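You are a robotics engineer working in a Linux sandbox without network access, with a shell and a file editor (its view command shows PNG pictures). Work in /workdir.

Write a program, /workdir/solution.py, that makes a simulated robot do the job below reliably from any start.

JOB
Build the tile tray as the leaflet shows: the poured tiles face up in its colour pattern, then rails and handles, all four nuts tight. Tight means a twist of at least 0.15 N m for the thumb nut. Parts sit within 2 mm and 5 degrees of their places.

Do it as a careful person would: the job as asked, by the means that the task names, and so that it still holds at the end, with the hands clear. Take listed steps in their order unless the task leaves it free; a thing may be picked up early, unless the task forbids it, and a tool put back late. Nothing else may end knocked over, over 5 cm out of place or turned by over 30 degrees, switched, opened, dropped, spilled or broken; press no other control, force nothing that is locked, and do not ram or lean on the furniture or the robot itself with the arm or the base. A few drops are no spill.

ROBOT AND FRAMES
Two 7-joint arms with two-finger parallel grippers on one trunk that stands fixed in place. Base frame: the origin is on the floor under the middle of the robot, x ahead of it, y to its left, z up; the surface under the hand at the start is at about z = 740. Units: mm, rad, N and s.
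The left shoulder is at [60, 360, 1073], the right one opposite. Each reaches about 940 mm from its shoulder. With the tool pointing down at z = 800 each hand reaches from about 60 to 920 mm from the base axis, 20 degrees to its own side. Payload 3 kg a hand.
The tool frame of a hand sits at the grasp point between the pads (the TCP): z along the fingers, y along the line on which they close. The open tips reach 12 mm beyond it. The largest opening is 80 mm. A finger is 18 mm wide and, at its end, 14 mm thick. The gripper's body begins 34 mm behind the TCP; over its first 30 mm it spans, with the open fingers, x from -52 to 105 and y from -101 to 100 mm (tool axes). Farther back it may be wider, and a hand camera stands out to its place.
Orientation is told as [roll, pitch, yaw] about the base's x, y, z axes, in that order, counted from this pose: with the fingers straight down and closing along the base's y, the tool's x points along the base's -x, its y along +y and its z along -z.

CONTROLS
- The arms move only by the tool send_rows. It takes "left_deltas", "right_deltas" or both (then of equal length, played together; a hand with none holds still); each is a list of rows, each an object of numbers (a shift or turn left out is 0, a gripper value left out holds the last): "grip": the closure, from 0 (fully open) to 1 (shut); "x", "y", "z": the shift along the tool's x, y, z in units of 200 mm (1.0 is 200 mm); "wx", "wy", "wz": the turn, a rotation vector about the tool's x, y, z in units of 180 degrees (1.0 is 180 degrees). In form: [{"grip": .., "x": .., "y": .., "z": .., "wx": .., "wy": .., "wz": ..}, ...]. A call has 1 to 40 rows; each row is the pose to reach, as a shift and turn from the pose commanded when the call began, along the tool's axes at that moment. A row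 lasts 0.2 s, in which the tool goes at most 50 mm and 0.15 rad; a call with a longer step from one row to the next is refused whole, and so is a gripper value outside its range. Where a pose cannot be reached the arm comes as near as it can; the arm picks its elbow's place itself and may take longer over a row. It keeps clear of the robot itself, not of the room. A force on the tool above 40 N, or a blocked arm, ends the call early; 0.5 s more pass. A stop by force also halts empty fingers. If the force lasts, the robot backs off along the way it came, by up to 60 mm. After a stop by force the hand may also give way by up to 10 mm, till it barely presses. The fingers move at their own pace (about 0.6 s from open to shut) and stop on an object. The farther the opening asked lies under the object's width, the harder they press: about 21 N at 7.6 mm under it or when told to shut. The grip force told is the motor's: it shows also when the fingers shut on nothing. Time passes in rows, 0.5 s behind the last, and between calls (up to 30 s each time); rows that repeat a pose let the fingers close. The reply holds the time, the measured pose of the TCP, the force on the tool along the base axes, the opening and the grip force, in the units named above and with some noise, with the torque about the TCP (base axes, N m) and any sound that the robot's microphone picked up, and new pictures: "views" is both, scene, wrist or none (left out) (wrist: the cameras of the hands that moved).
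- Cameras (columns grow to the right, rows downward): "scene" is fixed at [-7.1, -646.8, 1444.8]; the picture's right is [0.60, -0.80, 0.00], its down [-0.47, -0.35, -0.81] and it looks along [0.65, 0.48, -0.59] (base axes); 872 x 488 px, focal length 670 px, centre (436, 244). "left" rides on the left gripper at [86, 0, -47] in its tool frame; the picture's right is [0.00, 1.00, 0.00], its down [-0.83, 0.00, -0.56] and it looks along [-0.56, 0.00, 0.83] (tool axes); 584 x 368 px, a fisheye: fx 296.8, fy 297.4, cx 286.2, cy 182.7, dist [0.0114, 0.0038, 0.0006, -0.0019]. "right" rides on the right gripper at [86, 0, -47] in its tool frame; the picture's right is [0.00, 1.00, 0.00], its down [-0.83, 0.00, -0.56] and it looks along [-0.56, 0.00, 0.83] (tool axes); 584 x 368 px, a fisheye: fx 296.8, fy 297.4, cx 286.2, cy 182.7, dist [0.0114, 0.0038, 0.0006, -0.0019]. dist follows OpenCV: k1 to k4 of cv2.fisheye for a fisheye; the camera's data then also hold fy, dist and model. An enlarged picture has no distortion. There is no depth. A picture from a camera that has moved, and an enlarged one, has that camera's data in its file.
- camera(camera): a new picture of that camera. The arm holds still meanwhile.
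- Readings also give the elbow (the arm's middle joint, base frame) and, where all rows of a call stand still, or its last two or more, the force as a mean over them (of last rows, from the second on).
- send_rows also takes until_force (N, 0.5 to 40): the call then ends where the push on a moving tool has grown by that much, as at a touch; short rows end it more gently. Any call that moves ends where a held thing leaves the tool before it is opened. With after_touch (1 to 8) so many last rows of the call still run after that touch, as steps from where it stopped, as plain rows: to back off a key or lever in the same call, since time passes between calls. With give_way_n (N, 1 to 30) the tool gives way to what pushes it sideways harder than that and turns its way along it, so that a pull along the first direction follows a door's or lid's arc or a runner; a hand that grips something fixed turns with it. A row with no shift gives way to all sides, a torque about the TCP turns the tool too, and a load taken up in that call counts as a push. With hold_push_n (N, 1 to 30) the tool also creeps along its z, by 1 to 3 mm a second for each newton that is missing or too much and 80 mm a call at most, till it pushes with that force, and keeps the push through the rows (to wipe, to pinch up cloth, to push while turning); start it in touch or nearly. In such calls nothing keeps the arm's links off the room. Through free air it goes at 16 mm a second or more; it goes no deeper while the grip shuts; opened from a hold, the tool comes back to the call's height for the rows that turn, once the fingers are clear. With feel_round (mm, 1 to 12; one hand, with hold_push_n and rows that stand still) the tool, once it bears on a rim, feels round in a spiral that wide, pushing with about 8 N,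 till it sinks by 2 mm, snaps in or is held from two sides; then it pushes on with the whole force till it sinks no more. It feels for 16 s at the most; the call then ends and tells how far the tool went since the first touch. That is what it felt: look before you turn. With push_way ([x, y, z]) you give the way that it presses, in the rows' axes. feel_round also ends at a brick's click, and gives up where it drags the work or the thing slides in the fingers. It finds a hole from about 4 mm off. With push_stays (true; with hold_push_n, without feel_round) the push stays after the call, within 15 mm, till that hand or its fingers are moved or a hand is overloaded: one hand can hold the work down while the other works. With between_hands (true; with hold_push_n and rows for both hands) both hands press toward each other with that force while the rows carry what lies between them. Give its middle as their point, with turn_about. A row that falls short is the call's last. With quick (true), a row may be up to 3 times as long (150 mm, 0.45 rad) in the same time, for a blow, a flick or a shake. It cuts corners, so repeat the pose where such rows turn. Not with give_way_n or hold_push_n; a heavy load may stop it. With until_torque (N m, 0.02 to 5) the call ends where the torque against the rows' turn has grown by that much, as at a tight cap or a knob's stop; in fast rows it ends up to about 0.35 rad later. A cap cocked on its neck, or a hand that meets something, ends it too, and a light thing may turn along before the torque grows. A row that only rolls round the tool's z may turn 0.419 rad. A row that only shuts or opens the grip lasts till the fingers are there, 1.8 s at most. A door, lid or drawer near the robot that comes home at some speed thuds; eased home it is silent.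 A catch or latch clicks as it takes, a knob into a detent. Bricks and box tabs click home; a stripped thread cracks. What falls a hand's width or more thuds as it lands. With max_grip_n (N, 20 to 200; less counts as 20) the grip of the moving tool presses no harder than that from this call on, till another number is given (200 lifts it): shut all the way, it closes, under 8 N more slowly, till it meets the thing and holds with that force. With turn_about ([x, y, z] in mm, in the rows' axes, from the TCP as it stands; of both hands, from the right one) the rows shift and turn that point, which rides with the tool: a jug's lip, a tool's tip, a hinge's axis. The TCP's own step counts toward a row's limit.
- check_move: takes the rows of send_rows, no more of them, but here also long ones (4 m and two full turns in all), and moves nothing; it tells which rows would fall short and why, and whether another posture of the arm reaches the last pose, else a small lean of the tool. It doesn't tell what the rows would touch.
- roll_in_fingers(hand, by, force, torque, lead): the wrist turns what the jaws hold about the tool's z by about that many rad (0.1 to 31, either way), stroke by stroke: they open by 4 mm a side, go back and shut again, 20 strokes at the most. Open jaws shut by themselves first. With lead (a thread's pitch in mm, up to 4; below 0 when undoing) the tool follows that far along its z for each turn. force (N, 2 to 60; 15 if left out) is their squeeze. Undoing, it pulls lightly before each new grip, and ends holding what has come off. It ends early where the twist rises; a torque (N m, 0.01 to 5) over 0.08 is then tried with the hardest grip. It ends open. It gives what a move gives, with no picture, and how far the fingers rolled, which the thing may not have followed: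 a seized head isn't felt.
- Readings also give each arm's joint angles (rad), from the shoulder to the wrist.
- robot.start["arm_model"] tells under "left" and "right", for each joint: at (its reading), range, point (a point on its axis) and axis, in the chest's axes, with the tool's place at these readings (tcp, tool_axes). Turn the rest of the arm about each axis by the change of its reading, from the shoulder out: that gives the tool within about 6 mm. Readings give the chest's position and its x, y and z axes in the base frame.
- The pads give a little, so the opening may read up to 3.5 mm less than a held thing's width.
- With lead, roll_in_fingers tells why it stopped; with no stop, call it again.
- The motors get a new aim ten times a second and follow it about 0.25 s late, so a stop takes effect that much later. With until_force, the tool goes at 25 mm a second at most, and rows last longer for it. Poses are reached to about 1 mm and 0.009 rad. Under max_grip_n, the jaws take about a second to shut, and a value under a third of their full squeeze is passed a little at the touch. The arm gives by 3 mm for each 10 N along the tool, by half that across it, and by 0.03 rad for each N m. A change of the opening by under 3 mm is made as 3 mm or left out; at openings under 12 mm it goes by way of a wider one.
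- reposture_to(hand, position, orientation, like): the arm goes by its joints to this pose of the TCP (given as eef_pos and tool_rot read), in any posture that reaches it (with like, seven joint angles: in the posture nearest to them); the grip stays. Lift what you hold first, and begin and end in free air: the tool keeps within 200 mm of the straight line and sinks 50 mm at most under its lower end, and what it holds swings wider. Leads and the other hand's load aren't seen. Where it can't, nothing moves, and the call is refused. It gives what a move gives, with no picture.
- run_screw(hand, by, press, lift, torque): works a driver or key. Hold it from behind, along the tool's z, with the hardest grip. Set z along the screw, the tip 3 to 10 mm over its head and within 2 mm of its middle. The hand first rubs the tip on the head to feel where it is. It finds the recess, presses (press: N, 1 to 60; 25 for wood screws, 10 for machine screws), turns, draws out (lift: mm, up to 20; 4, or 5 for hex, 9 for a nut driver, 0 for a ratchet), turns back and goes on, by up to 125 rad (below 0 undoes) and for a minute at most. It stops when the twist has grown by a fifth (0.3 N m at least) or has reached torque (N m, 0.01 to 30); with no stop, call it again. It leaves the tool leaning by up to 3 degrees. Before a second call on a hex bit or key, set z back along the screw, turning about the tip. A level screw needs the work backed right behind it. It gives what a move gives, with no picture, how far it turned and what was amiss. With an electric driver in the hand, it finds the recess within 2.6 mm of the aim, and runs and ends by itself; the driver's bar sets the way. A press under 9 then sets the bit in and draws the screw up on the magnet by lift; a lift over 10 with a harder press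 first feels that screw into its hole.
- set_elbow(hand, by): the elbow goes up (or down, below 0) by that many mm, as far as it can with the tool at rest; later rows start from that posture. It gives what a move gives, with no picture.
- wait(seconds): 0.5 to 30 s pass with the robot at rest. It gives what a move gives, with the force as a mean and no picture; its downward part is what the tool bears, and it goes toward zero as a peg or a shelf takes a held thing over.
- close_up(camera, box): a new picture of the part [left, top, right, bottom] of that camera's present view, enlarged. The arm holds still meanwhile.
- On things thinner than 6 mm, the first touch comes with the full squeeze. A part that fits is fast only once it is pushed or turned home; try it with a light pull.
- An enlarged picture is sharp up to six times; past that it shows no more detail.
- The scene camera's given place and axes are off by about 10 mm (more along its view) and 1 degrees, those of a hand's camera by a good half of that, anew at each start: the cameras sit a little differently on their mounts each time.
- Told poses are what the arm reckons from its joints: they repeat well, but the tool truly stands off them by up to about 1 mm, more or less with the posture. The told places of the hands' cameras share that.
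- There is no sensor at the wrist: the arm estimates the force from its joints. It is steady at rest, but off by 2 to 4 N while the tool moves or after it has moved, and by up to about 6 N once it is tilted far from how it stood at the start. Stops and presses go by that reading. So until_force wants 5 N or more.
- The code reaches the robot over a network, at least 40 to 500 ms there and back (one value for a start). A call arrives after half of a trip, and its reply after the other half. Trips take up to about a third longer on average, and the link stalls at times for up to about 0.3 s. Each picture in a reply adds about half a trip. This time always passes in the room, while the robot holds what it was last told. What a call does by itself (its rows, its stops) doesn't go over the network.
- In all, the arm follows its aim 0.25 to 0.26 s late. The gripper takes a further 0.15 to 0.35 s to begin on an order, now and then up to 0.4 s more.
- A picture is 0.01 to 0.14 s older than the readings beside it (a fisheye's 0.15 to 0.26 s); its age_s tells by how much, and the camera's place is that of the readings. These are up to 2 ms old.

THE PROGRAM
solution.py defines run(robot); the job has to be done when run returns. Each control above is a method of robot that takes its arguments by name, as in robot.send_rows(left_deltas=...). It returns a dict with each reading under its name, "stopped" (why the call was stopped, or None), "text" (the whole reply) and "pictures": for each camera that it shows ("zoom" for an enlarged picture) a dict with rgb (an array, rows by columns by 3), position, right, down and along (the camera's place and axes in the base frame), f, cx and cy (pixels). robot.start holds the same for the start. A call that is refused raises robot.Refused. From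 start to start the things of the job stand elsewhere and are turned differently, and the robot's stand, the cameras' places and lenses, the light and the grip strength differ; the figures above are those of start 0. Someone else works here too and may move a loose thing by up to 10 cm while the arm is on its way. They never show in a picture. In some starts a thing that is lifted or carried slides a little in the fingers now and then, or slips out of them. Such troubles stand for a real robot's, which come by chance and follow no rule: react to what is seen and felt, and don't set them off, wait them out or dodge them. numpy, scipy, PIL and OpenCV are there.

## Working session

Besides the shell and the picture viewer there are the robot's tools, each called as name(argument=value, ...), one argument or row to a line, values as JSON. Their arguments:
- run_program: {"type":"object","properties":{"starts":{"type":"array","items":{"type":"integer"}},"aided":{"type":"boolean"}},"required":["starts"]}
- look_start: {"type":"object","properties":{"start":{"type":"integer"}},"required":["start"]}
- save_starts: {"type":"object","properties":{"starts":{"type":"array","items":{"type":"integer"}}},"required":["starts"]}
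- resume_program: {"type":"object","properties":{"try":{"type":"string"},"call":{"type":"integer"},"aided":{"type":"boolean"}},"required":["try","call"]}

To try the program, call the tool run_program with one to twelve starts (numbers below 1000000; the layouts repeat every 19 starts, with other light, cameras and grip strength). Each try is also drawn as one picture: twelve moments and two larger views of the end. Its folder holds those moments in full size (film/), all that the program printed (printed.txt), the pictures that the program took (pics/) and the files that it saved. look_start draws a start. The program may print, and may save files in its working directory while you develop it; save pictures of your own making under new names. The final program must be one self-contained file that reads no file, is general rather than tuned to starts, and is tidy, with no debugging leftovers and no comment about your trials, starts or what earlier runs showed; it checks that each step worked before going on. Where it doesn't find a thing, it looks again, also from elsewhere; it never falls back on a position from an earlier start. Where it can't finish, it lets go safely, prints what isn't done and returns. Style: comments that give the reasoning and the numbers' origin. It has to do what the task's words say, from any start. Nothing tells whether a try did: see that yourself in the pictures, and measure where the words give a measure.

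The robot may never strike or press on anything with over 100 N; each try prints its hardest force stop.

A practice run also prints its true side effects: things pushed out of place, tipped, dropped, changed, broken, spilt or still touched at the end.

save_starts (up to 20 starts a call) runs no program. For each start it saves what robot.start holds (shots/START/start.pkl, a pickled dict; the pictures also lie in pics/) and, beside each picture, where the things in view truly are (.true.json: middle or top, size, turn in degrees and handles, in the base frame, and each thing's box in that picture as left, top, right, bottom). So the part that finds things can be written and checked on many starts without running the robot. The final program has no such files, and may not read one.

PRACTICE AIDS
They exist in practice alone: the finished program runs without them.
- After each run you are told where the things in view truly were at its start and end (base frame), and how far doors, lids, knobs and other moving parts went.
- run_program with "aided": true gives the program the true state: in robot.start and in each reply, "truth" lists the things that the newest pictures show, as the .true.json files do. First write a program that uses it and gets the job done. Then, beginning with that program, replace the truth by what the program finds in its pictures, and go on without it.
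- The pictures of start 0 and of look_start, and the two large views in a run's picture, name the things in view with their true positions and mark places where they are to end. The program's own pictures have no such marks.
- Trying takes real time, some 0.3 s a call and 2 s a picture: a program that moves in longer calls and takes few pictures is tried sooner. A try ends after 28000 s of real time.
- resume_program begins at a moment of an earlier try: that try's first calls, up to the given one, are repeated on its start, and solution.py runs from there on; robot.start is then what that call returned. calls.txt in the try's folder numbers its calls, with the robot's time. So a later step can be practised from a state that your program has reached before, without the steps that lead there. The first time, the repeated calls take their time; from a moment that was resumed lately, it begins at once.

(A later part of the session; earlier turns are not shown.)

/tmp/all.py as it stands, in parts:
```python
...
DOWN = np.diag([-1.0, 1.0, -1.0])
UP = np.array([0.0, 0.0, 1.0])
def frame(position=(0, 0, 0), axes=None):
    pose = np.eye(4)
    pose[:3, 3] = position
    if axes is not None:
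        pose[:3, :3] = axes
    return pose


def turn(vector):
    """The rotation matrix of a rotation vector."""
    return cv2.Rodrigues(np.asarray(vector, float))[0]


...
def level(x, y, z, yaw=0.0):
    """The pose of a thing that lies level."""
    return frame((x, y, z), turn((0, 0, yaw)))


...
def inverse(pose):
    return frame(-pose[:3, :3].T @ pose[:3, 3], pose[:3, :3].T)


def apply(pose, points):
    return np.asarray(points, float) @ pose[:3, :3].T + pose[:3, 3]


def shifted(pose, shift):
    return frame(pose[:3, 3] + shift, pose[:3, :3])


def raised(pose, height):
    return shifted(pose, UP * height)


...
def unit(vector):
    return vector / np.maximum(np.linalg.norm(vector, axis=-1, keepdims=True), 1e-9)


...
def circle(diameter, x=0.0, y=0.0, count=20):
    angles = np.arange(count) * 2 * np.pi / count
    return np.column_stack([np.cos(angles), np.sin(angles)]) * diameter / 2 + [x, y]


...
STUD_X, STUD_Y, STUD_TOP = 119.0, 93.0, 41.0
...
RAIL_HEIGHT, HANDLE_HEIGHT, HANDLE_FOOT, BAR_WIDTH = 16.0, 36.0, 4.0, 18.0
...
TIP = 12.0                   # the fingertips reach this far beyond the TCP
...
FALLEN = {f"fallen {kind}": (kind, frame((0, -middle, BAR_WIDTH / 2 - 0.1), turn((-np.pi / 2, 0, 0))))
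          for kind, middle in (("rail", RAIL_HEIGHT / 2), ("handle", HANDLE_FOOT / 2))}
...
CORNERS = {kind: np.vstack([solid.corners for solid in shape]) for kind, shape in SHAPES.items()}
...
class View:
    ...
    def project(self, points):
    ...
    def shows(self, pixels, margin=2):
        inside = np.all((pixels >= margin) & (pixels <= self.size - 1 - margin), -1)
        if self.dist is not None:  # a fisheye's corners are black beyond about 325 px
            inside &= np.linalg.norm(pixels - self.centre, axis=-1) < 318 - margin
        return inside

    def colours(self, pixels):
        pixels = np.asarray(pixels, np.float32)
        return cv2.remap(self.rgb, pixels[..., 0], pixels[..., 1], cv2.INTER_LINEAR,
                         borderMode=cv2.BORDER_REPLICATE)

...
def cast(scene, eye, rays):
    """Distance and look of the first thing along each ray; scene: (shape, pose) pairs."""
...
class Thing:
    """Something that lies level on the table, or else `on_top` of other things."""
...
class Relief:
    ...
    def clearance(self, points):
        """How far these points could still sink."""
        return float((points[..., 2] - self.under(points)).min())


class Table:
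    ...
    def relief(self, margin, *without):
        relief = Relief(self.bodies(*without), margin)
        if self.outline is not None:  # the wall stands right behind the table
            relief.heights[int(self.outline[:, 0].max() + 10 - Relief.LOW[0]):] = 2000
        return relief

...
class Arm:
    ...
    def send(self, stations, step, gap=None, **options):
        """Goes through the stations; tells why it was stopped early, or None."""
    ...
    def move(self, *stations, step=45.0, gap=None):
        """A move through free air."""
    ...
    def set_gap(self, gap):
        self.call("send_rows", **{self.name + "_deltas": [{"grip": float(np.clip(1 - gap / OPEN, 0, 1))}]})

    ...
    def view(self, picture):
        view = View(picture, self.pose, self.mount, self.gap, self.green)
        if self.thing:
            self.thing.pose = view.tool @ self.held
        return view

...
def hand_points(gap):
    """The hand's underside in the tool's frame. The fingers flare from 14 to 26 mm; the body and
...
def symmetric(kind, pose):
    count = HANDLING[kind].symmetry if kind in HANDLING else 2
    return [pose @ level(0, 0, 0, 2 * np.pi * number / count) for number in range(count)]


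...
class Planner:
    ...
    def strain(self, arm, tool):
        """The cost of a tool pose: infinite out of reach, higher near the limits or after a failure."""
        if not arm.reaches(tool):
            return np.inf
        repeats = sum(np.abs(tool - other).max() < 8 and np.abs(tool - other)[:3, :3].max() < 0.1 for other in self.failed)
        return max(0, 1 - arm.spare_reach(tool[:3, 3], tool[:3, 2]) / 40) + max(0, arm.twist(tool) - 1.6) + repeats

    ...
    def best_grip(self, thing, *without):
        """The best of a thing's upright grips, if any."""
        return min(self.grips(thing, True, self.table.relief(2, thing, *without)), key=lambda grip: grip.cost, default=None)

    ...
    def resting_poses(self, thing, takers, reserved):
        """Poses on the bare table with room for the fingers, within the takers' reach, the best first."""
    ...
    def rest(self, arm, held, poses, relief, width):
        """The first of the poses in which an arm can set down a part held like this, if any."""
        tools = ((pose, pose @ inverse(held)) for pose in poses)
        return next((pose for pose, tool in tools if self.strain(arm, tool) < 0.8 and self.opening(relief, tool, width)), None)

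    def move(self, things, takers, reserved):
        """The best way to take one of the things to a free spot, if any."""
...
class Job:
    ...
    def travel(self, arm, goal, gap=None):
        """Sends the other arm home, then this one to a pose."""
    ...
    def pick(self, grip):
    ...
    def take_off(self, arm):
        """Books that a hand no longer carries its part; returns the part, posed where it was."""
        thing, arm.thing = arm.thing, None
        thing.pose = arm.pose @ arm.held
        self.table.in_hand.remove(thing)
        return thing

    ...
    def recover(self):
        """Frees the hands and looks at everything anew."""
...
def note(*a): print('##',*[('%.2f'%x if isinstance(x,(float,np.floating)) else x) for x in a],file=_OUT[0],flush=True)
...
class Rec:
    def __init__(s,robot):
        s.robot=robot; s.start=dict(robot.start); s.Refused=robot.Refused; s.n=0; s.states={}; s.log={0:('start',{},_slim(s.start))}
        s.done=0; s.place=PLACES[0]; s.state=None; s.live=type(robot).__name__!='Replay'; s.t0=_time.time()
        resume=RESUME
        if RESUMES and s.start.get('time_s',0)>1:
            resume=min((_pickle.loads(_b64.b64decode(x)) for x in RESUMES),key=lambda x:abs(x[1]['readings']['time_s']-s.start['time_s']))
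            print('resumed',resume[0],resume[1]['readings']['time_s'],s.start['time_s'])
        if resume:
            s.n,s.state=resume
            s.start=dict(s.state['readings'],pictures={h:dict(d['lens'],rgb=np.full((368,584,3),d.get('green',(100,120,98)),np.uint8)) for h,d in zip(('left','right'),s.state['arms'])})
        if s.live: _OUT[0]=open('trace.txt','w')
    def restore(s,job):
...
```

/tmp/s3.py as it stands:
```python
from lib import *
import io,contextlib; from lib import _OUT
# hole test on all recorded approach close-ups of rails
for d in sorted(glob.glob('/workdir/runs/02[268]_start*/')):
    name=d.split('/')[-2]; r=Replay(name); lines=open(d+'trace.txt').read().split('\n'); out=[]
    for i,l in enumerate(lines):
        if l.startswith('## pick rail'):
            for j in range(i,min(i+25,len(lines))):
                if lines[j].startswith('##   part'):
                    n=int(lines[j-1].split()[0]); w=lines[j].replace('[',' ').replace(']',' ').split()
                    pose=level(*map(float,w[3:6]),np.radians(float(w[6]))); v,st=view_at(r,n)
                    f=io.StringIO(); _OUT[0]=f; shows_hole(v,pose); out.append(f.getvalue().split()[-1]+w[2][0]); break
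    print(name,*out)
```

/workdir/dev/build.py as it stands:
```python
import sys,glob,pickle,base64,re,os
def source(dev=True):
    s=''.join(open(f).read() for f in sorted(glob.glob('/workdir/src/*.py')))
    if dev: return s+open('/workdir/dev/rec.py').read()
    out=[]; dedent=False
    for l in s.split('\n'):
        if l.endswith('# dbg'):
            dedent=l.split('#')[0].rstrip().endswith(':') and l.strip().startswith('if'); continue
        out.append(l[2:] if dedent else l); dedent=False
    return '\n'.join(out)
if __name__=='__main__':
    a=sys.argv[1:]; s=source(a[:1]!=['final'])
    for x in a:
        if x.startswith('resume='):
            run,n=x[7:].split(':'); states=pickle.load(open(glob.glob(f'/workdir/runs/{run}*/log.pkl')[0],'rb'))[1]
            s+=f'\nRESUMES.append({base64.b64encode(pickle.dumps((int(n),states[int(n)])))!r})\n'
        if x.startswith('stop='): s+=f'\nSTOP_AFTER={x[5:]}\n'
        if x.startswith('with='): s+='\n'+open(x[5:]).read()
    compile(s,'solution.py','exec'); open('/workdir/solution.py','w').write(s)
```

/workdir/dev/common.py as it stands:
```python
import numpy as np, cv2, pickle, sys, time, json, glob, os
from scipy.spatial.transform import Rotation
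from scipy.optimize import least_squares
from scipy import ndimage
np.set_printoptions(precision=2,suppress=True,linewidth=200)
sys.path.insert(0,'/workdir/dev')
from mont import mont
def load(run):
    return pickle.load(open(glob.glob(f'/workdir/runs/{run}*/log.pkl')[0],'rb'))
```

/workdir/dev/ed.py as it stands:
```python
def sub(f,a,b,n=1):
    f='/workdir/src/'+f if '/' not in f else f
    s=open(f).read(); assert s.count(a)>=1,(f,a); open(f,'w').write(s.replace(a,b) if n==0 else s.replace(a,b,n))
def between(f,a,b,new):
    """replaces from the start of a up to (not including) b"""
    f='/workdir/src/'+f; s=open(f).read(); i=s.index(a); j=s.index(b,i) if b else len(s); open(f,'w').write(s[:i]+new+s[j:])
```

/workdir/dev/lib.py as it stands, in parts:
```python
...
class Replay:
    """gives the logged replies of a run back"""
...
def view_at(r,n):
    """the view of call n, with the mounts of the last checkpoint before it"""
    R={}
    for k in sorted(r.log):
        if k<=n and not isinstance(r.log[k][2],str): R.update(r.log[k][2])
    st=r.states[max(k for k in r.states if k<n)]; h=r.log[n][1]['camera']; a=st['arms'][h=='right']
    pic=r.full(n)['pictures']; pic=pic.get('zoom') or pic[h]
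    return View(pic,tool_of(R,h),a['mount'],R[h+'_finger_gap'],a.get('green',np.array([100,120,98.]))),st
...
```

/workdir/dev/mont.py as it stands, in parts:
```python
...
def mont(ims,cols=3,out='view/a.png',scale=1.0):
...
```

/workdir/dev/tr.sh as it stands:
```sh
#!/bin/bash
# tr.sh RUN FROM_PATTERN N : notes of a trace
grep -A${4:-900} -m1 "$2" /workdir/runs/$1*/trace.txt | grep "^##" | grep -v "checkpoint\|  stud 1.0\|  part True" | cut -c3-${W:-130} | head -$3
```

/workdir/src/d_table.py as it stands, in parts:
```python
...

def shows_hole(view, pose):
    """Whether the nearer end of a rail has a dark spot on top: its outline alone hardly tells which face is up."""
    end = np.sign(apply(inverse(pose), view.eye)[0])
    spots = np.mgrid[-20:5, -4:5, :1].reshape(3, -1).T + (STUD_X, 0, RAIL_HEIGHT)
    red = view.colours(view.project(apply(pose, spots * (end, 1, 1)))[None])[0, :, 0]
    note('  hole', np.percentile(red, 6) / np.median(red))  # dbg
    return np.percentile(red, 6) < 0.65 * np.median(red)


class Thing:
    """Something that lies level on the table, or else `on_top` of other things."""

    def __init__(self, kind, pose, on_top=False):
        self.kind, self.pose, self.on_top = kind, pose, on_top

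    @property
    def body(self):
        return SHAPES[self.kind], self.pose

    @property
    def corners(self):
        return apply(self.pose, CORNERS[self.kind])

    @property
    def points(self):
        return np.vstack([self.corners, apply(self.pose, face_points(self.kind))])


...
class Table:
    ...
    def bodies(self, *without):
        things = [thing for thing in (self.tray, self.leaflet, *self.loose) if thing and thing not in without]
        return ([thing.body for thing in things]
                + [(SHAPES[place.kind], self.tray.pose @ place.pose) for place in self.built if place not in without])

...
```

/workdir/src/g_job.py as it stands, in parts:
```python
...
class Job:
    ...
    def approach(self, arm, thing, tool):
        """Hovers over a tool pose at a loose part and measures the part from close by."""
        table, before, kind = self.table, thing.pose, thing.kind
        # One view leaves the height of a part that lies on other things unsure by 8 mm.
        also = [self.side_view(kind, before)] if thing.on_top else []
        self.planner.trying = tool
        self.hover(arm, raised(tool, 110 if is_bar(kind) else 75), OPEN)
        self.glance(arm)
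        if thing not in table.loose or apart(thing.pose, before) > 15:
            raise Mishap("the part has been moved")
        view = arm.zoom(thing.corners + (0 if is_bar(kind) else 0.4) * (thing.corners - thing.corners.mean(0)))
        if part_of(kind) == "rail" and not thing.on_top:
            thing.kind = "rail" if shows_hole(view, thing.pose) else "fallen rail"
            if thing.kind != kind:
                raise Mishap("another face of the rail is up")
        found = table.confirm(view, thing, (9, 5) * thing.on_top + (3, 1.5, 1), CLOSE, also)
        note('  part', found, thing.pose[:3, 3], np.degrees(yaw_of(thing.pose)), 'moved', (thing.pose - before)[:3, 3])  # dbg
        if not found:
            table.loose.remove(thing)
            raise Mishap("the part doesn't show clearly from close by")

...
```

```bash
cd /workdir && sed -i 's/n=int(lines\[j-1\].split()\[0\]);/n=int([x for x in lines[:j] if x[:1].isdigit()][-1].split()[0]);/' /tmp/s3.py && dev/py /tmp/s3.py 2>&1 | tail -20; python3 dev/build.py resume=028_start312:373 stop=14
```

```text
022_start135 0.05T 0.97F 0.79T 0.94T 0.95T 0.97T 0.96T 0.79F 0.82T 0.05T
022_start139 0.94T 0.05T 0.09T 0.04T 0.95F 0.93F 0.96F 0.91F 0.96F 0.91F 0.96F 0.92F
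022_start150
026_start300 0.04T 0.05T 0.04T 0.04T
026_start301 0.97T 0.96T 0.07T 0.08T
026_start302 0.08T 0.11T
026_start303 0.05T 0.04T
026_start304 0.05T 0.05T
026_start305 0.04T 0.04T
028_start306 0.04T 0.05T
028_start307 0.03T 0.05T
028_start308 0.06T 0.11T 0.03T
028_start309 0.08T 0.05T
028_start310 0.95T 0.06T 0.03T
028_start311 0.09T 0.05T 0.04T
028_start312 0.05T 0.14T 0.96F 0.96F 0.97F 0.96F 0.97F 0.96F 0.96F 0.96F 0.96F
028_start313 0.96T 0.94T 0.06T 0.04T
```

```bash
cd /workdir && cat > /tmp/e3.py <<'EOF'
from ed import *
between('d_table.py','def shows_hole(','class Thing:','''def rail_kind(view, thing, around):
    """Which way a rail lies: its outline hardly tells, but a hole on top is a third as bright as the wood at most."""
    darkest = []
    for end in (-1, 1):
        spots = apply(thing.pose, (np.mgrid[-20:5, -4:5, :1].reshape(3, -1).T + (STUD_X, 0, RAIL_HEIGHT)) * (end, 1, 1))
        pixels, depth = view.project(spots), cast([*around, *view.hand], view.eye, unit(spots - view.eye))[0]
        if view.shows(pixels).all() and (depth > np.linalg.norm(spots - view.eye, axis=1)).all():
            red = view.colours(pixels[None])[0, :, 0]
            darkest.append(np.percentile(red, 6) / np.median(red))
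    note('  hole', '/'.join('%.2f' % x for x in darkest) or '-')  # dbg
    return thing.kind if not darkest else "rail" if min(darkest) < 0.65 else "fallen rail"


''')
sub('g_job.py','''"rail" if shows_hole(view, thing.pose) else "fallen rail"''','rail_kind(view, thing, table.bodies(thing))')
EOF
dev/py /tmp/e3.py; sed -i "s/shows_hole(v,pose)/rail_kind(v,Thing('rail',pose),[])/" /tmp/s3.py; dev/py /tmp/s3.py 2>&1 | tail -20; python3 dev/build.py resume=028_start312:373 stop=14
```

```text
022_start135 0.05/0.35T 0.84F 0.75T 0.71T 0.98T 0.69T 0.98T 0.87F 0.82T 0.05/0.29T
022_start139 0.19T 0.05/0.34T 0.09/0.31T 0.04/0.33T 0.95/0.95F 0.98/0.93F 0.96/0.94F 0.97/0.91F 0.96/0.94F 0.97/0.91F 0.96/0.94F 0.98/0.92F
022_start150
026_start300 0.04/0.28T 0.05/0.32T 0.23/0.04T 0.04/0.33T
026_start301 0.16T 0.23T 0.13/0.07T 0.08/0.13T
026_start302 0.08/0.31T 0.11/0.30T
026_start303 0.23/0.05T 0.24/0.04T
026_start304 0.05/0.15T 0.12/0.05T
026_start305 0.04/0.30T 0.04/0.25T
028_start306 0.04/0.33T 0.05/0.30T
028_start307 0.27/0.03T 0.05/0.34T
028_start308 0.06/0.23T 0.11T 0.31/0.03T
028_start309 0.28/0.08T 0.12/0.05T
028_start310 0.16T 0.06/0.28T 0.03/0.29T
028_start311 0.09/0.29T 0.05/0.32T 0.04/0.27T
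028_start312 0.05/0.29T 0.14/0.33T 0.96/0.95F 0.96/0.94F 0.97/0.94F 0.96/0.94F 0.97/0.95F 0.96/0.93F 0.96/0.94F 0.96/0.95F 0.96/0.94F
028_start313 0.20T 0.19T 0.06/0.30T 0.04/0.33T
```

```bash
cd /workdir && cat > /tmp/s4.py <<'EOF'
from lib import *
name='022_start135'; d=f'/workdir/runs/{name}/'; r=Replay(name); lines=open(d+'trace.txt').read().split('\n'); ims=[]
for i,l in enumerate(lines):
    if l.startswith('## pick rail'):
        for j in range(i,min(i+25,len(lines))):
            if lines[j].startswith('##   part'):
                n=int([x for x in lines[:j] if x[:1].isdigit()][-1].split()[0]); w=lines[j].replace('[',' ').replace(']',' ').split()
                pose=level(*map(float,w[3:6]),np.radians(float(w[6]))); v,st=view_at(r,n); print(n,l[3:90],lines[j][3:50])
                im=np.ascontiguousarray(v.rgb[...,::-1])
                for e in(-1,1): cv2.circle(im,tuple(int(x) for x in v.project(apply(pose,(e*STUD_X,0,16)))),9,(0,255,255),1)
                ims.append(im); break
mont([ims[k] for k in(1,2,4)],3,scale=0.7)
EOF
dev/py /tmp/s4.py
```

```text
374 pick rail right [ 760.44 -252.12  740.  ] cost 0.44 lean 0.00 swing 0.17   part True [ 760.13 -251.73  740.28] 2.33 move
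399 pick rail right [566.99 -14.91 751.54] cost 0.69 lean 10.31 swing 0.60   part False [566.99 -14.91 751.54] 88.62 moved
417 pick rail left [563.41 -20.06 752.33] cost 0.69 lean 10.31 swing 0.14   part True [566.65  -4.46 759.94] 87.50 moved 
441 pick rail left [572.26 -16.62 755.76] cost -0.03 lean 0.00 swing 0.16   part True [574.47  -4.28 763.51] 87.72 moved 
464 pick rail right [583.73  -2.62 772.76] cost -0.03 lean 0.00 swing 0.00   part True [582.49  -5.12 764.28] 87.18 moved 
488 pick rail left [583.51  -3.42 771.63] cost -0.03 lean 0.00 swing 0.05   part True [582.04  -3.43 766.02] 86.87 moved 
511 pick rail right [583.54  -2.33 773.28] cost -0.03 lean 0.00 swing 0.21   part True [582.09  -5.14 764.38] 87.14 moved 
536 pick rail right [575.8  -37.46 765.27] cost -0.03 lean 0.00 swing 0.17   part False [575.8  -37.46 765.27] 86.78 moved
555 pick rail right [575.63 -42.77 754.31] cost 0.01 lean 0.00 swing 0.21   part True [579.56 -46.67 764.13] 87.36 moved 
579 pick rail right [ 723.72 -200.4   740.  ] cost 0.49 lean 0.00 swing 0.17   part True [ 725.07 -199.6   739.96] 0.12 move
```

View /workdir/view/a.png

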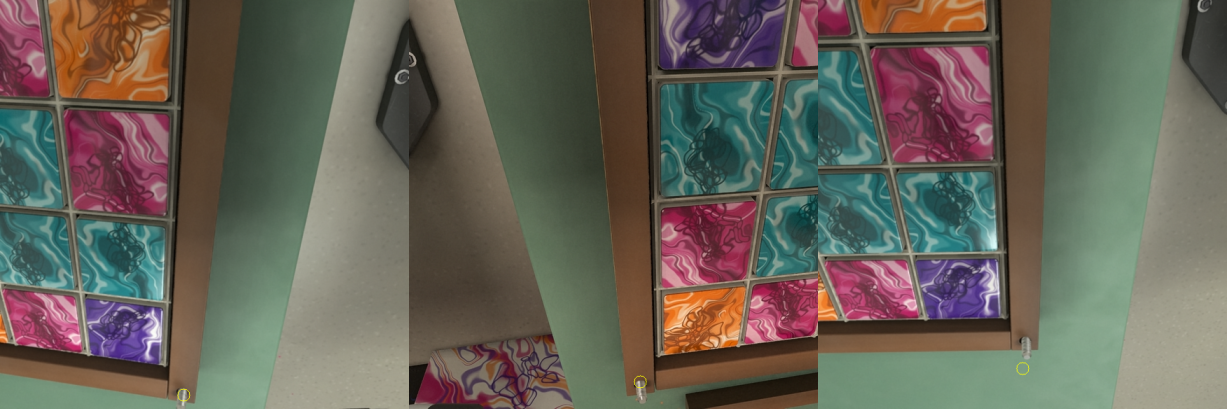

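resume_program(
  try="028_start312",
  call=373,
)

```text
start 312: the program ran to its end; ended at 648 s after 72 calls; force stops 1, the hardest at 40 N; side effects: none; picture: runs/029_start312/film.png
truly, at the start (base frame, mm): tray base middle [683.0, 53.0, 760.0], turned -81.0 degrees; poured tile middle [532.0, 559.0, 744.0], turned -33.0 degrees; poured tile middle [811.0, 394.0, 744.0], turned -44.0 degrees; poured tile middle [621.0, 441.0, 744.0], turned 70.0 degrees; poured tile middle [536.0, 370.0, 744.0], turned -134.0 degrees; poured tile middle [619.0, 554.0, 744.0], turned 115.0 degrees; poured tile middle [500.0, -27.0, 744.0], turned 94.0 degrees; poured tile middle [577.0, 277.0, 744.0], turned 171.0 degrees; poured tile middle [529.0, 460.0, 744.0], turned -160.0 degrees; poured tile middle [698.0, 436.0, 744.0], turned -72.0 degrees; poured tile middle [469.0, 231.0, 744.0], turned -99.0 degrees; poured tile middle [445.0, 442.0, 744.0], turned -64.0 degrees; poured tile middle [734.0, 317.0, 744.0], turned -8.0 degrees; side rail middle [590.0, -441.0, 748.0], turned 11.0 degrees; tray handle middle [547.0, -185.0, 758.0], turned -88.0 degrees; side rail middle [566.0, -132.0, 748.0], turned 180.0 degrees
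truly, at the end (base frame, mm): tray base middle [616.0, 42.0, 760.0], turned -84.0 degrees; poured tile middle [570.0, -43.0, 756.0], turned -174.0 degrees; poured tile middle [565.0, 10.0, 756.0], turned -84.0 degrees; poured tile middle [671.0, 20.0, 756.0], turned 96.0 degrees; poured tile middle [555.0, 116.0, 756.0], turned 96.0 degrees; poured tile middle [623.0, -38.0, 756.0], turned 6.0 degrees; poured tile middle [618.0, 15.0, 756.0], turned 6.0 degrees; poured tile middle [613.0, 68.0, 756.0], turned -174.0 degrees; poured tile middle [608.0, 121.0, 756.0], turned 96.0 degrees; poured tile middle [676.0, -32.0, 756.0], turned -174.0 degrees; poured tile middle [560.0, 63.0, 756.0], turned -84.0 degrees; poured tile middle [666.0, 73.0, 756.0], turned -84.0 degrees; poured tile middle [661.0, 126.0, 756.0], turned 5.0 degrees; side rail middle [709.0, 50.0, 760.0], turned 96.0 degrees; tray handle middle [547.0, -185.0, 758.0], turned -88.0 degrees; side rail middle [523.0, 32.0, 760.0], turned 96.0 degrees
resumed 373 532.8 533.0
mishap at 13 rail another face of the rail is up
Not finished, since told to stop. Still to be mounted: {'handle': 2, 'nut': 4}
```

```bash
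cd /workdir && grep -A48 "pick fallen" runs/029_start312/trace.txt | cut -c1-170; ls runs/029_start312/film
```

```text
## pick fallen rail right [ 586.89 -458.4   740.  ] cost 0.26 lean 0.00 swing 0.16
393 send_rows left_=9 (5.7) 565.3 [641.2, 541.2, 1069.7] [0.002, 0.003, 0.004] [-0.9, -0.1, -1.7] 13.7 0.0
394 send_rows right=7 (2.7) 567.5 [522.0, -469.5, 867.9] [0.0, 0.004, 0.167] [0.4, 0.2, 0.2] 79.6 0.0
395 camera camer=right (2.0)
396 close_up camer=right box=[266, 42, 303, 318] (1.6)
##   hole 0.96
##   part True [ 587.14 -458.02  740.07] 9.91 moved [0.24 0.38 0.07]
397 send_rows right=1 (1.8) 569.8 [522.2, -469.6, 868.0] [0.0, 0.005, 0.167] [0.5, 0.2, 0.2] 31.8 0.1
398 send_rows right=3 (1.7) 571.2 [522.2, -469.2, 778.0] [0.0, 0.0, 0.176] [0.7, -1.9, -0.3] 31.8 0.0
399 send_rows right=3 until=9 (1.8) 572.8 [522.1, -469.4, 758.4] [0.0, 0.0, 0.176] [0.9, -2.0, -0.2] 31.8 0.1
400 send_rows right=1 (2.3) 574.2 [522.1, -469.3, 758.5] [0.0, -0.002, 0.176] [0.9, -1.9, -0.2] 15.3 25.1
401 close_up camer=right box=[206, 67, 370, 368] (1.7)
##   picked 0.94 [-0.01  0.04 -0.04] [-0. -1. -3.]
402 send_rows right=4 (3.6) 576.1 [521.9, -468.7, 792.7] [0.0, 0.0, 0.176] [0.5, -1.8, -0.7] 15.3 25.2
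403 close_up camer=right box=[208, 67, 372, 368] (1.5)
##   held 0.92 0.94 [-0.13  0.01  0.05] [-0. -6.  0.]
## meeting right [500.   -40.   827.01] [45. -0.  0.]
404 send_rows right=24 (14.1) 582.2 [500.3, -40.0, 826.9] [0.785, 0.005, 0.0] [0.5, -3.4, -0.7] 15.3 24.4
405 close_up camer=right box=[208, 67, 372, 368] (1.7)
##   held 0.68 0.69 [-0.11  0.02 -0.12] [-0. -8.  0.]
406 send_rows left_=25 (14.2) 588.4 [632.4, 215.9, 929.5] [0.78, -0.007, 3.139] [-0.1, 1.0, -2.2] 37.7 0.0
407 send_rows left_=8 (5.2) 590.8 [631.9, 15.7, 869.1] [0.785, -0.009, 3.136] [0.6, -0.3, -2.2] 37.7 0.1
408 send_rows left_=1 (1.8) 591.7 [631.9, 15.7, 869.0] [0.786, -0.009, 3.138] [0.7, -0.2, -2.1] 37.7 0.0
409 send_rows left_=2 (2.8) 592.9 [632.0, -12.1, 840.4] [0.785, -0.009, 3.136] [0.1, 1.2, -2.1] 37.7 0.0
410 send_rows left_=3 until=9 (3.6) 594.4 [632.0, -26.3, 826.9] [0.785, -0.007, 3.138] [-1.1, -0.3, -0.5] 37.7 0.1
411 send_rows left_=1 (3.0) 595.8 [631.9, -26.5, 826.9] [0.785, -0.007, 3.138] [-1.1, -0.5, -1.1] 17.3 25.3
412 send_rows right=1 (2.7) 597.1 [500.3, -40.0, 826.9] [0.784, 0.006, 0.0] [0.4, -2.2, -0.8] 37.3 0.0
413 send_rows right=10 (5.8) 599.9 [499.9, -283.0, 929.8] [0.785, 0.005, -0.002] [1.2, -2.8, 0.8] 37.3 0.1
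414 close_up camer=left box=[191, 81, 410, 368] (2.4)
##   held 0.35 0.54 [0.14 0.11 1.01] [-0.  2.  1.]
415 send_rows right=9 (6.3) 603.0 [640.0, -540.4, 1070.4] [0.0, -0.002, 0.0] [0.8, -0.6, 0.1] 37.3 0.0
416 send_rows left_=18 (10.1) 607.4 [459.3, 166.2, 829.1] [0.001, -0.004, -1.571] [0.6, -0.2, -0.5] 17.3 24.8
417 camera camer=left (1.6)
## set down rail [460. 100. 740.]
418 send_rows left_=3 (3.6) 609.2 [460.2, 165.5, 778.8] [0.001, -0.004, -1.571] [-0.6, 1.3, -2.2] 17.3 25.0
419 send_rows left_=4 until=6 (3.3) 610.7 [459.7, 165.8, 758.4] [0.001, -0.004, -1.571] [-0.4, 1.3, -1.3] 17.3 25.4
420 send_rows left_=1 (3.1) 612.6 [459.6, 166.0, 758.4] [0.001, -0.004, -1.571] [-0.8, 1.1, -0.6] 25.3 0.0
421 send_rows left_=1 (1.4) 613.5 [458.9, 165.2, 788.3] [0.001, -0.004, -1.571] [-1.3, 1.5, -1.5] 25.3 0.1
## checkpoint 421 real 167
## pick rail left [459.75 100.22 740.  ] cost 0.17 lean 0.00 swing 0.07
422 send_rows left_=5 (2.6) 615.3 [459.4, 150.5, 868.2] [0.0, -0.004, -1.569] [0.7, 0.2, -0.4] 79.9 0.1
423 camera camer=left (1.3)
424 close_up camer=left box=[269, 12, 313, 317] (1.7)
##   hole 0.02/0.28
##   part True [459.34  99.93 740.15] -90.06 moved [-0.41 -0.29  0.15]
425 send_rows left_=1 (2.5) 618.0 [459.4, 150.5, 868.0] [0.0, -0.004, -1.569] [0.7, 0.1, -0.5] 33.7 0.1
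426 send_rows left_=3 (2.5) 619.3 [459.8, 150.1, 777.9] [0.0, -0.002, -1.569] [0.7, 0.3, -0.6] 33.7 0.0
427 send_rows left_=3 until=9 (2.3) 620.9 [459.7, 150.1, 758.6] [0.0, -0.004, -1.569] [0.2, 0.9, -1.7] 33.7 0.0
428 send_rows left_=1 (2.5) 622.2 [459.7, 150.1, 758.7] [0.0, -0.002, -1.569] [0.7, 1.0, -1.9] 17.3 25.1
00_0s.png
01_25s.png
02_50s.png
03_91s.png
04_122s.png
05_156s.png
06_196s.png
07_249s.png
08_311s.png
09_431s.png
10_537s.png
11_648s.png
```

```bash
cd /workdir && cat > dev/x11.py <<'EOF'
_fill=Job.fill
def _tip(job):
    T=job.table
    for thing in [t for t in T.loose if t.kind=='handle']:
        opts=[]
        for pose in symmetric('handle',thing.pose):
            for yaw in (np.pi/2,-np.pi/2):
                tool=pose@level(0,0,0,yaw)@frame(UP*(28+TIP),DOWN); way=pose[:3,1]
                a,b=shifted(tool,-way*26),shifted(tool,way*14)
                land=Thing('fallen handle',pose@level(0,14,0))
                rel=T.relief(3,thing)
                if rel.clearance(land.points)>-1 and rel.clearance(apply(a,hand_points(0)))>0:
                    opts+=[(job.planner.strain(arm,a),arm,a,b) for arm in job.arms]
        if not opts: print('no tip'); continue
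        c,arm,a,b=min(opts,key=lambda o:o[0])
        if c==np.inf: print('no tip'); continue
        job.travel(arm,raised(a,40),0); arm.move(a,step=20); arm.send([b],5); arm.move(raised(arm.aim,60))
    job.recover(); print([(t.kind,t.pose[:2,3].round()) for t in T.loose])
def fill(job,place):
    if not getattr(job,'tipped',0) and not any(t.kind in FALLEN for t in job.table.loose):
        job.tipped=1; _tip(job)
    _fill(job,place)
Job.fill=fill
EOF
for r in 029_start312 028_start309 028_start313; do echo $r; grep -A1 "PLACE 14" runs/$r/trace.txt; done; python3 dev/build.py resume=029_start312:$(grep -A1 "PLACE 14" runs/029_start312/trace.txt | tail -1 | cut -d' ' -f3) stop=16 with=dev/x11.py; sed -n 1,3p runs/029_start312/calls.txt | cut -c1-200;  tail -4 runs/029_start312/calls.txt | cut -c1-100
```

```text
029_start312
## === PLACE 14 handle
## checkpoint 442 real 235
028_start309
## === PLACE 14 handle
## checkpoint 335 real 446
028_start313
## === PLACE 14 handle
## checkpoint 365 real 520
1 2.3 s send_rows
2 4.2 s send_rows
3 4.4 s camera
442 640.8 s close_up
443 644.7 s send_rows
444 646.8 s reposture_to
445 648.0 s send_rows
```

resume_program(
  try="029_start312",
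  call=442,
)

```text
start 312: the program ran to its end; ended at 751 s after 68 calls; force stops 0; side effects: none; picture: runs/030_start312/film.png
truly, at the start (base frame, mm): tray base middle [683.0, 53.0, 760.0], turned -81.0 degrees; poured tile middle [532.0, 559.0, 744.0], turned -33.0 degrees; poured tile middle [811.0, 394.0, 744.0], turned -44.0 degrees; poured tile middle [621.0, 441.0, 744.0], turned 70.0 degrees; poured tile middle [536.0, 370.0, 744.0], turned -134.0 degrees; poured tile middle [619.0, 554.0, 744.0], turned 115.0 degrees; poured tile middle [500.0, -27.0, 744.0], turned 94.0 degrees; poured tile middle [577.0, 277.0, 744.0], turned 171.0 degrees; poured tile middle [529.0, 460.0, 744.0], turned -160.0 degrees; poured tile middle [698.0, 436.0, 744.0], turned -72.0 degrees; poured tile middle [469.0, 231.0, 744.0], turned -99.0 degrees; poured tile middle [445.0, 442.0, 744.0], turned -64.0 degrees; poured tile middle [734.0, 317.0, 744.0], turned -8.0 degrees; side rail middle [590.0, -441.0, 748.0], turned 11.0 degrees; tray handle middle [547.0, -185.0, 758.0], turned -88.0 degrees; side rail middle [566.0, -132.0, 748.0], turned 180.0 degrees
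truly, at the end (base frame, mm): tray base middle [616.0, 42.0, 760.0], turned -84.0 degrees; poured tile middle [570.0, -43.0, 756.0], turned -174.0 degrees; poured tile middle [565.0, 10.0, 756.0], turned -84.0 degrees; poured tile middle [671.0, 20.0, 756.0], turned 96.0 degrees; poured tile middle [555.0, 116.0, 756.0], turned 96.0 degrees; poured tile middle [623.0, -38.0, 756.0], turned 6.0 degrees; poured tile middle [618.0, 15.0, 756.0], turned 6.0 degrees; poured tile middle [613.0, 68.0, 756.0], turned -174.0 degrees; poured tile middle [608.0, 121.0, 756.0], turned 96.0 degrees; poured tile middle [676.0, -32.0, 756.0], turned -174.0 degrees; poured tile middle [560.0, 63.0, 756.0], turned -84.0 degrees; poured tile middle [666.0, 73.0, 756.0], turned -84.0 degrees; poured tile middle [661.0, 126.0, 756.0], turned 5.0 degrees; side rail middle [709.0, 50.0, 760.0], turned 96.0 degrees; tray handle middle [603.0, 160.0, 786.0], turned -84.0 degrees; side rail middle [523.0, 32.0, 760.0], turned 96.0 degrees
resumed 442 640.6 640.8
[('nut', array([ 830., -251.])), ('nut', array([ 761., -181.])), ('nut', array([ 781., -136.])), ('nut', array([443., -78.])), ('handle', array([ 551., -223.])), ('handle', array([ 545., -155.]))]
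Not finished, since told to stop. Still to be mounted: {'nut': 4}
```

```bash
cd /workdir && cat > dev/x11.py <<'EOF'
_fill=Job.fill
TIP_KINDS=('handle',)
def _tip(job):
    T=job.table; P=job.planner; sign=1
    for thing in [t for t in T.loose if t.kind in TIP_KINDS]:
        grip=P.best_grip(thing)
        if grip is None: print('no grip'); continue
        arm=grip.arm; job.pick(grip)
        roomy=[p for p in P.resting_poses(thing,job.arms,()) if T.relief(45).clearance(Thing(thing.kind,p).points)>-1]
        pose=P.rest(arm,arm.held,roomy,T.relief(2),18)
        tool=pose@inverse(arm.held)@frame(axes=turn((sign*0.75,0,0))); sign=-sign
        pts=np.vstack([hand_points(40),apply(arm.held,CORNERS[thing.kind])])
        tool=raised(tool,3-T.relief(3).clearance(apply(tool,pts)))
        job.travel(arm,tool); arm.set_gap(60); job.take_off(arm); arm.move(raised(arm.aim,60))
        job.recover()
    print([(t.kind,t.pose[:2,3].round()) for t in T.loose if t.kind!='nut'])
def fill(job,place):
    if not getattr(job,'tipped',0) and not any(t.kind in FALLEN for t in job.table.loose):
        job.tipped=1; _tip(job)
    _fill(job,place)
Job.fill=fill
EOF
python3 dev/build.py resume=029_start312:442 stop=16 with=dev/x11.py
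```

```text
(no output)
```

resume_program(
  try="029_start312",
  call=442,
)

```text
start 312: the program ran to its end; ended at 860 s after 103 calls; force stops 0; side effects: none; picture: runs/031_start312/film.png
truly, at the start (base frame, mm): tray base middle [683.0, 53.0, 760.0], turned -81.0 degrees; poured tile middle [532.0, 559.0, 744.0], turned -33.0 degrees; poured tile middle [811.0, 394.0, 744.0], turned -44.0 degrees; poured tile middle [621.0, 441.0, 744.0], turned 70.0 degrees; poured tile middle [536.0, 370.0, 744.0], turned -134.0 degrees; poured tile middle [619.0, 554.0, 744.0], turned 115.0 degrees; poured tile middle [500.0, -27.0, 744.0], turned 94.0 degrees; poured tile middle [577.0, 277.0, 744.0], turned 171.0 degrees; poured tile middle [529.0, 460.0, 744.0], turned -160.0 degrees; poured tile middle [698.0, 436.0, 744.0], turned -72.0 degrees; poured tile middle [469.0, 231.0, 744.0], turned -99.0 degrees; poured tile middle [445.0, 442.0, 744.0], turned -64.0 degrees; poured tile middle [734.0, 317.0, 744.0], turned -8.0 degrees; side rail middle [590.0, -441.0, 748.0], turned 11.0 degrees; tray handle middle [547.0, -185.0, 758.0], turned -88.0 degrees; side rail middle [566.0, -132.0, 748.0], turned 180.0 degrees
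truly, at the end (base frame, mm): tray base middle [616.0, 42.0, 760.0], turned -84.0 degrees; poured tile middle [570.0, -43.0, 756.0], turned -174.0 degrees; poured tile middle [565.0, 10.0, 756.0], turned -84.0 degrees; poured tile middle [671.0, 20.0, 756.0], turned 96.0 degrees; poured tile middle [555.0, 116.0, 756.0], turned 96.0 degrees; poured tile middle [623.0, -38.0, 756.0], turned 6.0 degrees; poured tile middle [618.0, 15.0, 756.0], turned 6.0 degrees; poured tile middle [613.0, 68.0, 756.0], turned -174.0 degrees; poured tile middle [608.0, 121.0, 756.0], turned 96.0 degrees; poured tile middle [676.0, -32.0, 756.0], turned -174.0 degrees; poured tile middle [560.0, 63.0, 756.0], turned -84.0 degrees; poured tile middle [666.0, 73.0, 756.0], turned -84.0 degrees; poured tile middle [661.0, 126.0, 756.0], turned 5.0 degrees; side rail middle [709.0, 50.0, 760.0], turned 96.0 degrees; tray handle middle [604.0, 160.0, 786.0], turned -84.0 degrees; side rail middle [523.0, 32.0, 760.0], turned 96.0 degrees
resumed 442 640.6 640.8
[('handle', array([ 556., -174.])), ('handle', array([ 560., -240.]))]
Not finished, since told to stop. Still to be mounted: {'nut': 4}
```

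```bash
cd /workdir; ls runs | tail -4; grep -n -m1 -A22 "pick handle" runs/031_start312/trace.txt | cut -c1-165; grep "^##" runs/031_start312/trace.txt | grep -v checkpoint | cut -c1-120 | head -30
```

```text
028_start313
029_start312
030_start312
031_start312
1:## pick handle right [ 546.04 -185.94  740.  ] cost 0.06 lean 0.00 swing 0.15
2-443 send_rows left_=13 (5.9) 644.6 [640.1, 539.7, 1070.5] [0.003, 0.0, -0.005] [-0.4, 1.8, -1.1] 79.7 0.1
3-444 reposture_to hand=left posit=[640.0, 540.0, 1070.0] orien=[0, 0, 0] like=[-0.3, 0.18, 0.0, 1.84, 0.0, 1.13, -0.3] (2.2) 646.7 [639.7, 540.5, 1070.3] [-0.004, 0
4-    TEXT stops so far: 1, the hardest at 40 N
5-445 send_rows right=11 (3.5) 649.8 [518.0, -186.8, 888.2] [-0.002, 0.0, 0.036] [-0.8, -0.7, -0.9] 80.0 0.1
6-446 camera camer=right (1.5)
7-447 close_up camer=right box=[267, 21, 304, 254] (1.6)
8-##   part True [ 547.08 -185.59  739.79] 1.78 moved [ 1.04  0.35 -0.21]
9-448 send_rows right=1 (2.6) 652.8 [517.9, -186.9, 888.2] [-0.002, 0.0, 0.045] [-0.7, -0.8, -0.9] 34.3 0.1
10-449 send_rows right=4 (2.5) 654.4 [519.2, -186.3, 798.1] [-0.002, -0.002, 0.037] [-0.2, -1.6, -0.4] 34.3 0.1
11-450 send_rows right=3 until=9 (2.5) 655.9 [519.5, -186.2, 778.0] [-0.002, -0.002, 0.037] [0.3, -1.7, -0.8] 34.3 0.0
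12-451 send_rows right=1 (2.8) 657.3 [519.5, -186.2, 777.8] [-0.002, -0.004, 0.028] [0.4, -1.6, -0.5] 17.5 25.2
13-452 close_up camer=right box=[198, 18, 378, 368] (1.7)
14-##   picked 0.86 [ 0.64  0.03 -0.05] [-0. -1.  1.]
15-453 send_rows right=4 (4.0) 659.2 [519.0, -186.7, 812.8] [-0.002, -0.002, 0.028] [0.2, -1.7, -1.6] 17.5 25.1
16-454 close_up camer=right box=[198, 20, 377, 368] (1.7)
17-##   held 0.82 0.92 [-0.02  0.04  1.09] [-0. -8. -0.]
18-455 send_rows right=11 (60.8) 692.5 [532.0, -159.8, 820.0] [-0.744, -0.002, -0.002] [-0.6, 1.6, -0.8] 17.5 24.9
19-456 send_rows right=1 (2.9) 694.6 [531.9, -160.0, 819.8] [-0.744, 0.0, -0.002] [-0.5, 1.8, 0.0] 60.4 0.1
20-457 send_rows right=2 (1.9) 695.8 [531.7, -159.6, 879.4] [-0.742, 0.0, -0.002] [0.8, 2.2, -0.8] 60.4 0.1
21-458 wait secon=0.5 (1.7) 697.0 [531.8, -159.6, 879.6] [-0.744, 0.0, -0.002] [0.6, 2.1, -0.5] 60.4 0.1
22-459 wait secon=0.5 (1.7) 698.3 [531.8, -159.6, 879.5] [-0.744, 0.0, -0.002] [0.6, 2.1, -0.4] 60.4 0.1
23-460 send_rows right=7 (2.2) 700.6 [700.5, -249.7, 1071.1] [-0.005, 0.1, 0.0] [0.9, -2.4, -0.7] 14.5 0.0
## pick handle right [ 546.04 -185.94  740.  ] cost 0.06 lean 0.00 swing 0.15
##   part True [ 547.08 -185.59  739.79] 1.78 moved [ 1.04  0.35 -0.21]
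##   picked 0.86 [ 0.64  0.03 -0.05] [-0. -1.  1.]
##   held 0.82 0.92 [-0.02  0.04  1.09] [-0. -8. -0.]
## survey True {}
## pick handle right [ 557.52 -253.33  740.  ] cost 0.06 lean 0.00 swing 0.05
##   part True [ 557.99 -251.83  739.76] 13.35 moved [ 0.47  1.5  -0.24]
##   picked 0.91 [ 0.62  0.06 -0.02] [-0. -0. -2.]
##   held 0.89 0.93 [0.   0.02 0.3 ] [ 0. -0. -0.]
## survey True {}
## === PLACE 14 handle
## pick handle right [ 560.26 -239.85  740.  ] cost 0.49 lean 0.00 swing 0.05
##   part True [ 561.44 -238.2   739.6 ] -0.15 moved [ 1.17  1.64 -0.4 ]
##   picked 0.89 [ 0.5   0.06 -0.07] [-0. -1. -3.]
##   held 0.84 0.88 [-0.02  0.02  0.91] [ 0. -4.  0.]
##   held 0.70 0.73 [-0.01 -0.    1.2 ] [ 0. -7. -0.]
##   tray 0.72 [615.76  41.36 739.34] 95.61 moved 0.60
##   stud 1.00 [ 0.08 -0.3 ]
##   lowered 1.00 [ 0.67 -0.24 -0.73] [ 4. -1.  2.]
##   held 0.73 0.80 [-0.01 -0.02  0.85] [-0.  2. -0.]
##   tray 0.69 [615.57  41.04 738.8 ] 95.64 moved 0.63
##   seated 0.85 0.84 1.70 [-0.43  0.14 -1.2 ] [-1. -4.  2.] 0.85
## === PLACE 15 handle
## pick handle right [ 556.3  -173.51  740.  ] cost 0.34 lean 0.00 swing 0.52
##   part True [ 556.52 -173.28  739.72] 0.83 moved [ 0.22  0.23 -0.28]
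##   picked 0.85 [ 0.62  0.05 -0.05] [ 0. -1. -3.]
##   held 0.83 0.92 [-0.02  0.03  1.29] [-0. -7.  0.]
##   held 0.79 0.93 [-0.01 -0.01  1.22] [-0. -6.  0.]
##   tray 0.77 [615.98  41.61 739.02] 95.59 moved 0.89
##   stud 0.80 [-0.13 -0.04]
```

```bash
cd /workdir && sed -i 's/sign\*0.75/sign*1.25/; s/roomy=\[p for p in P.resting_poses(thing,job.arms,()) if T.relief(45)/wide=T.relief(45); roomy=[p for p in P.resting_poses(thing,job.arms,()) if wide/' dev/x11.py && python3 dev/build.py resume=029_start312:442 stop=16 with=dev/x11.py
```

```text
(no output)
```

resume_program(
  try="029_start312",
  call=442,
)

```text
start 312: the program ran to its end; ended at 953 s after 181 calls; force stops 0; side effects: none; picture: runs/032_start312/film.png
truly, at the start (base frame, mm): tray base middle [683.0, 53.0, 760.0], turned -81.0 degrees; poured tile middle [532.0, 559.0, 744.0], turned -33.0 degrees; poured tile middle [811.0, 394.0, 744.0], turned -44.0 degrees; poured tile middle [621.0, 441.0, 744.0], turned 70.0 degrees; poured tile middle [536.0, 370.0, 744.0], turned -134.0 degrees; poured tile middle [619.0, 554.0, 744.0], turned 115.0 degrees; poured tile middle [500.0, -27.0, 744.0], turned 94.0 degrees; poured tile middle [577.0, 277.0, 744.0], turned 171.0 degrees; poured tile middle [529.0, 460.0, 744.0], turned -160.0 degrees; poured tile middle [698.0, 436.0, 744.0], turned -72.0 degrees; poured tile middle [469.0, 231.0, 744.0], turned -99.0 degrees; poured tile middle [445.0, 442.0, 744.0], turned -64.0 degrees; poured tile middle [734.0, 317.0, 744.0], turned -8.0 degrees; side rail middle [590.0, -441.0, 748.0], turned 11.0 degrees; tray handle middle [547.0, -185.0, 758.0], turned -88.0 degrees; side rail middle [566.0, -132.0, 748.0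], turned 180.0 degrees
truly, at the end (base frame, mm): tray base middle [616.0, 42.0, 760.0], turned -84.0 degrees; poured tile middle [570.0, -43.0, 756.0], turned -174.0 degrees; poured tile middle [565.0, 10.0, 756.0], turned -84.0 degrees; poured tile middle [671.0, 20.0, 756.0], turned 96.0 degrees; poured tile middle [555.0, 116.0, 756.0], turned 96.0 degrees; poured tile middle [623.0, -38.0, 756.0], turned 6.0 degrees; poured tile middle [618.0, 15.0, 756.0], turned 6.0 degrees; poured tile middle [613.0, 68.0, 756.0], turned -174.0 degrees; poured tile middle [608.0, 121.0, 756.0], turned 96.0 degrees; poured tile middle [676.0, -32.0, 756.0], turned -174.0 degrees; poured tile middle [560.0, 63.0, 756.0], turned -84.0 degrees; poured tile middle [666.0, 73.0, 756.0], turned -84.0 degrees; poured tile middle [661.0, 126.0, 756.0], turned 5.0 degrees; side rail middle [709.0, 50.0, 760.0], turned 96.0 degrees; tray handle middle [604.0, 160.0, 786.0], turned -84.0 degrees; side rail middle [523.0, 32.0, 760.0], turned 96.0 degrees
resumed 442 640.6 640.8
[('fallen handle', array([ 577., -147.])), ('fallen handle', array([ 551., -274.]))]
mishap at 14 handle the part doesn't show clearly from close by
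Not finished, since told to stop. Still to be mounted: {'nut': 4}
```

```bash
cd /workdir && W=125 dev/tr.sh 032_start312 "PLACE 14" 50; cat > /tmp/s5.py <<'EOF'
from lib import *
import re
r=Replay('032_start312',442); lines=open(r.dir+'trace.txt').read().split('\n'); ims=[]
ns=[int(l.split()[0]) for l in lines if re.match(r'\d+ close_up',l)]
first=[i for i,l in enumerate(lines) if 'pick fallen' in l][0]
ns=[int(l.split()[0]) for l in lines[first:] if re.match(r'\d+ close_up',l)][:6]
print(ns)
mont([view_at(r,n)[0].rgb[...,::-1] for n in ns],3,scale=0.7)
EOF
dev/py /tmp/s5.py
```

```text
 === PLACE 14 handle
 pick fallen handle right [ 576.73 -147.12  740.  ] cost 0.68 lean 0.00 swing 0.06
   picked 0.36 [-0.39  0.   -0.  ] [ 0. -0. -0.]
   held 0.59 0.70 [-0.    0.02 -0.75] [0. 1. 0.]
 meeting right [480.   -40.   808.27] [45. -0.  0.]
   held 0.77 1.00 [-0.01  0.04 -0.63] [  0. -19.   0.]
   held 0.46 0.60 [0.03 0.06 2.22] [ 0. 18. -0.]
 set down handle [ 560. -140.  740.]
 pick fallen handle right [ 551.37 -274.09  740.  ] cost 0.68 lean 0.00 swing 0.01
   part False [ 551.37 -274.09  740.  ] -1.11 moved [0. 0. 0.]
 !!! MISHAP the part doesn't show clearly from close by
 survey True {}
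 pick fallen handle right [ 551.35 -274.54  740.  ] cost 1.27 lean 0.00 swing 0.03
   picked 0.33 [ 0.38  0.   -0.  ] [-0.  0.  0.]
   held 0.33 0.57 [-0.    0.03 -0.9 ] [-0.  2.  0.]
 meeting right [ 720.   -120.    807.48] [ 45.  -0. 180.]
   held 0.82 0.82 [0.   0.04 0.02] [0. 0. 0.]
   held 0.48 0.91 [0.18 0.05 2.61] [ 0. 17. -1.]
 set down handle [ 600. -200.  740.]
 pick handle left [ 599.98 -199.65  740.  ] cost 0.24 lean 0.00 swing 0.17
   picked 0.76 [-0.04 -0.   -0.04] [-0. -0.  1.]
   held 0.80 0.88 [-0.04  0.05  0.7 ] [ 0. -5. -0.]
   held 0.57 0.64 [-0.09  0.03  0.73] [-0. -4.  0.]
   tray 0.72 [615.4   41.47 739.71] 95.51 moved 0.23
   stud 0.91 [ 0.11 -0.17]
   lowered 1.00 [-0.16 -0.56  0.45] [0. 2. 1.]
   held 0.65 0.73 [-0.04  0.04  0.67] [-0. -3.  0.]
   tray 0.79 [615.75  41.7  739.56] 95.52 moved 0.53
   seated 0.50 0.99 1.66 [ 0.68  0.56 -1.26] [ 3. -1.  0.] 0.38
 === PLACE 15 handle
 pick handle left [ 560.44 -140.94  740.  ] cost 0.26 lean 0.00 swing 0.05
   picked 0.71 [ 0.04 -0.   -0.01] [-0. -0.  1.]
   held 0.76 0.76 [0.01 0.05 0.54] [-0. -3. -0.]
   held 0.82 0.91 [0.14 0.05 1.18] [ 0. -3.  0.]
   tray 0.77 [615.37  41.44 739.53] 95.55 moved 0.55
   stud 0.91 [-0.15 -0.01]
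   lowered 1.00 [ 0.15 -0.23  0.19] [-2. -0.  3.]
   held 0.56 0.71 [0.03 0.07 1.63] [-0. 10.  0.]
   tray 0.79 [615.15  41.94 739.16] 95.49 moved 0.73
   seated 0.78 0.99 1.78 [ 0.71  0.47 -1.09] [6. 0. 6.] 0.81
 === PLACE 16 nut
[507, 512, 514, 516, 525, 538]
```

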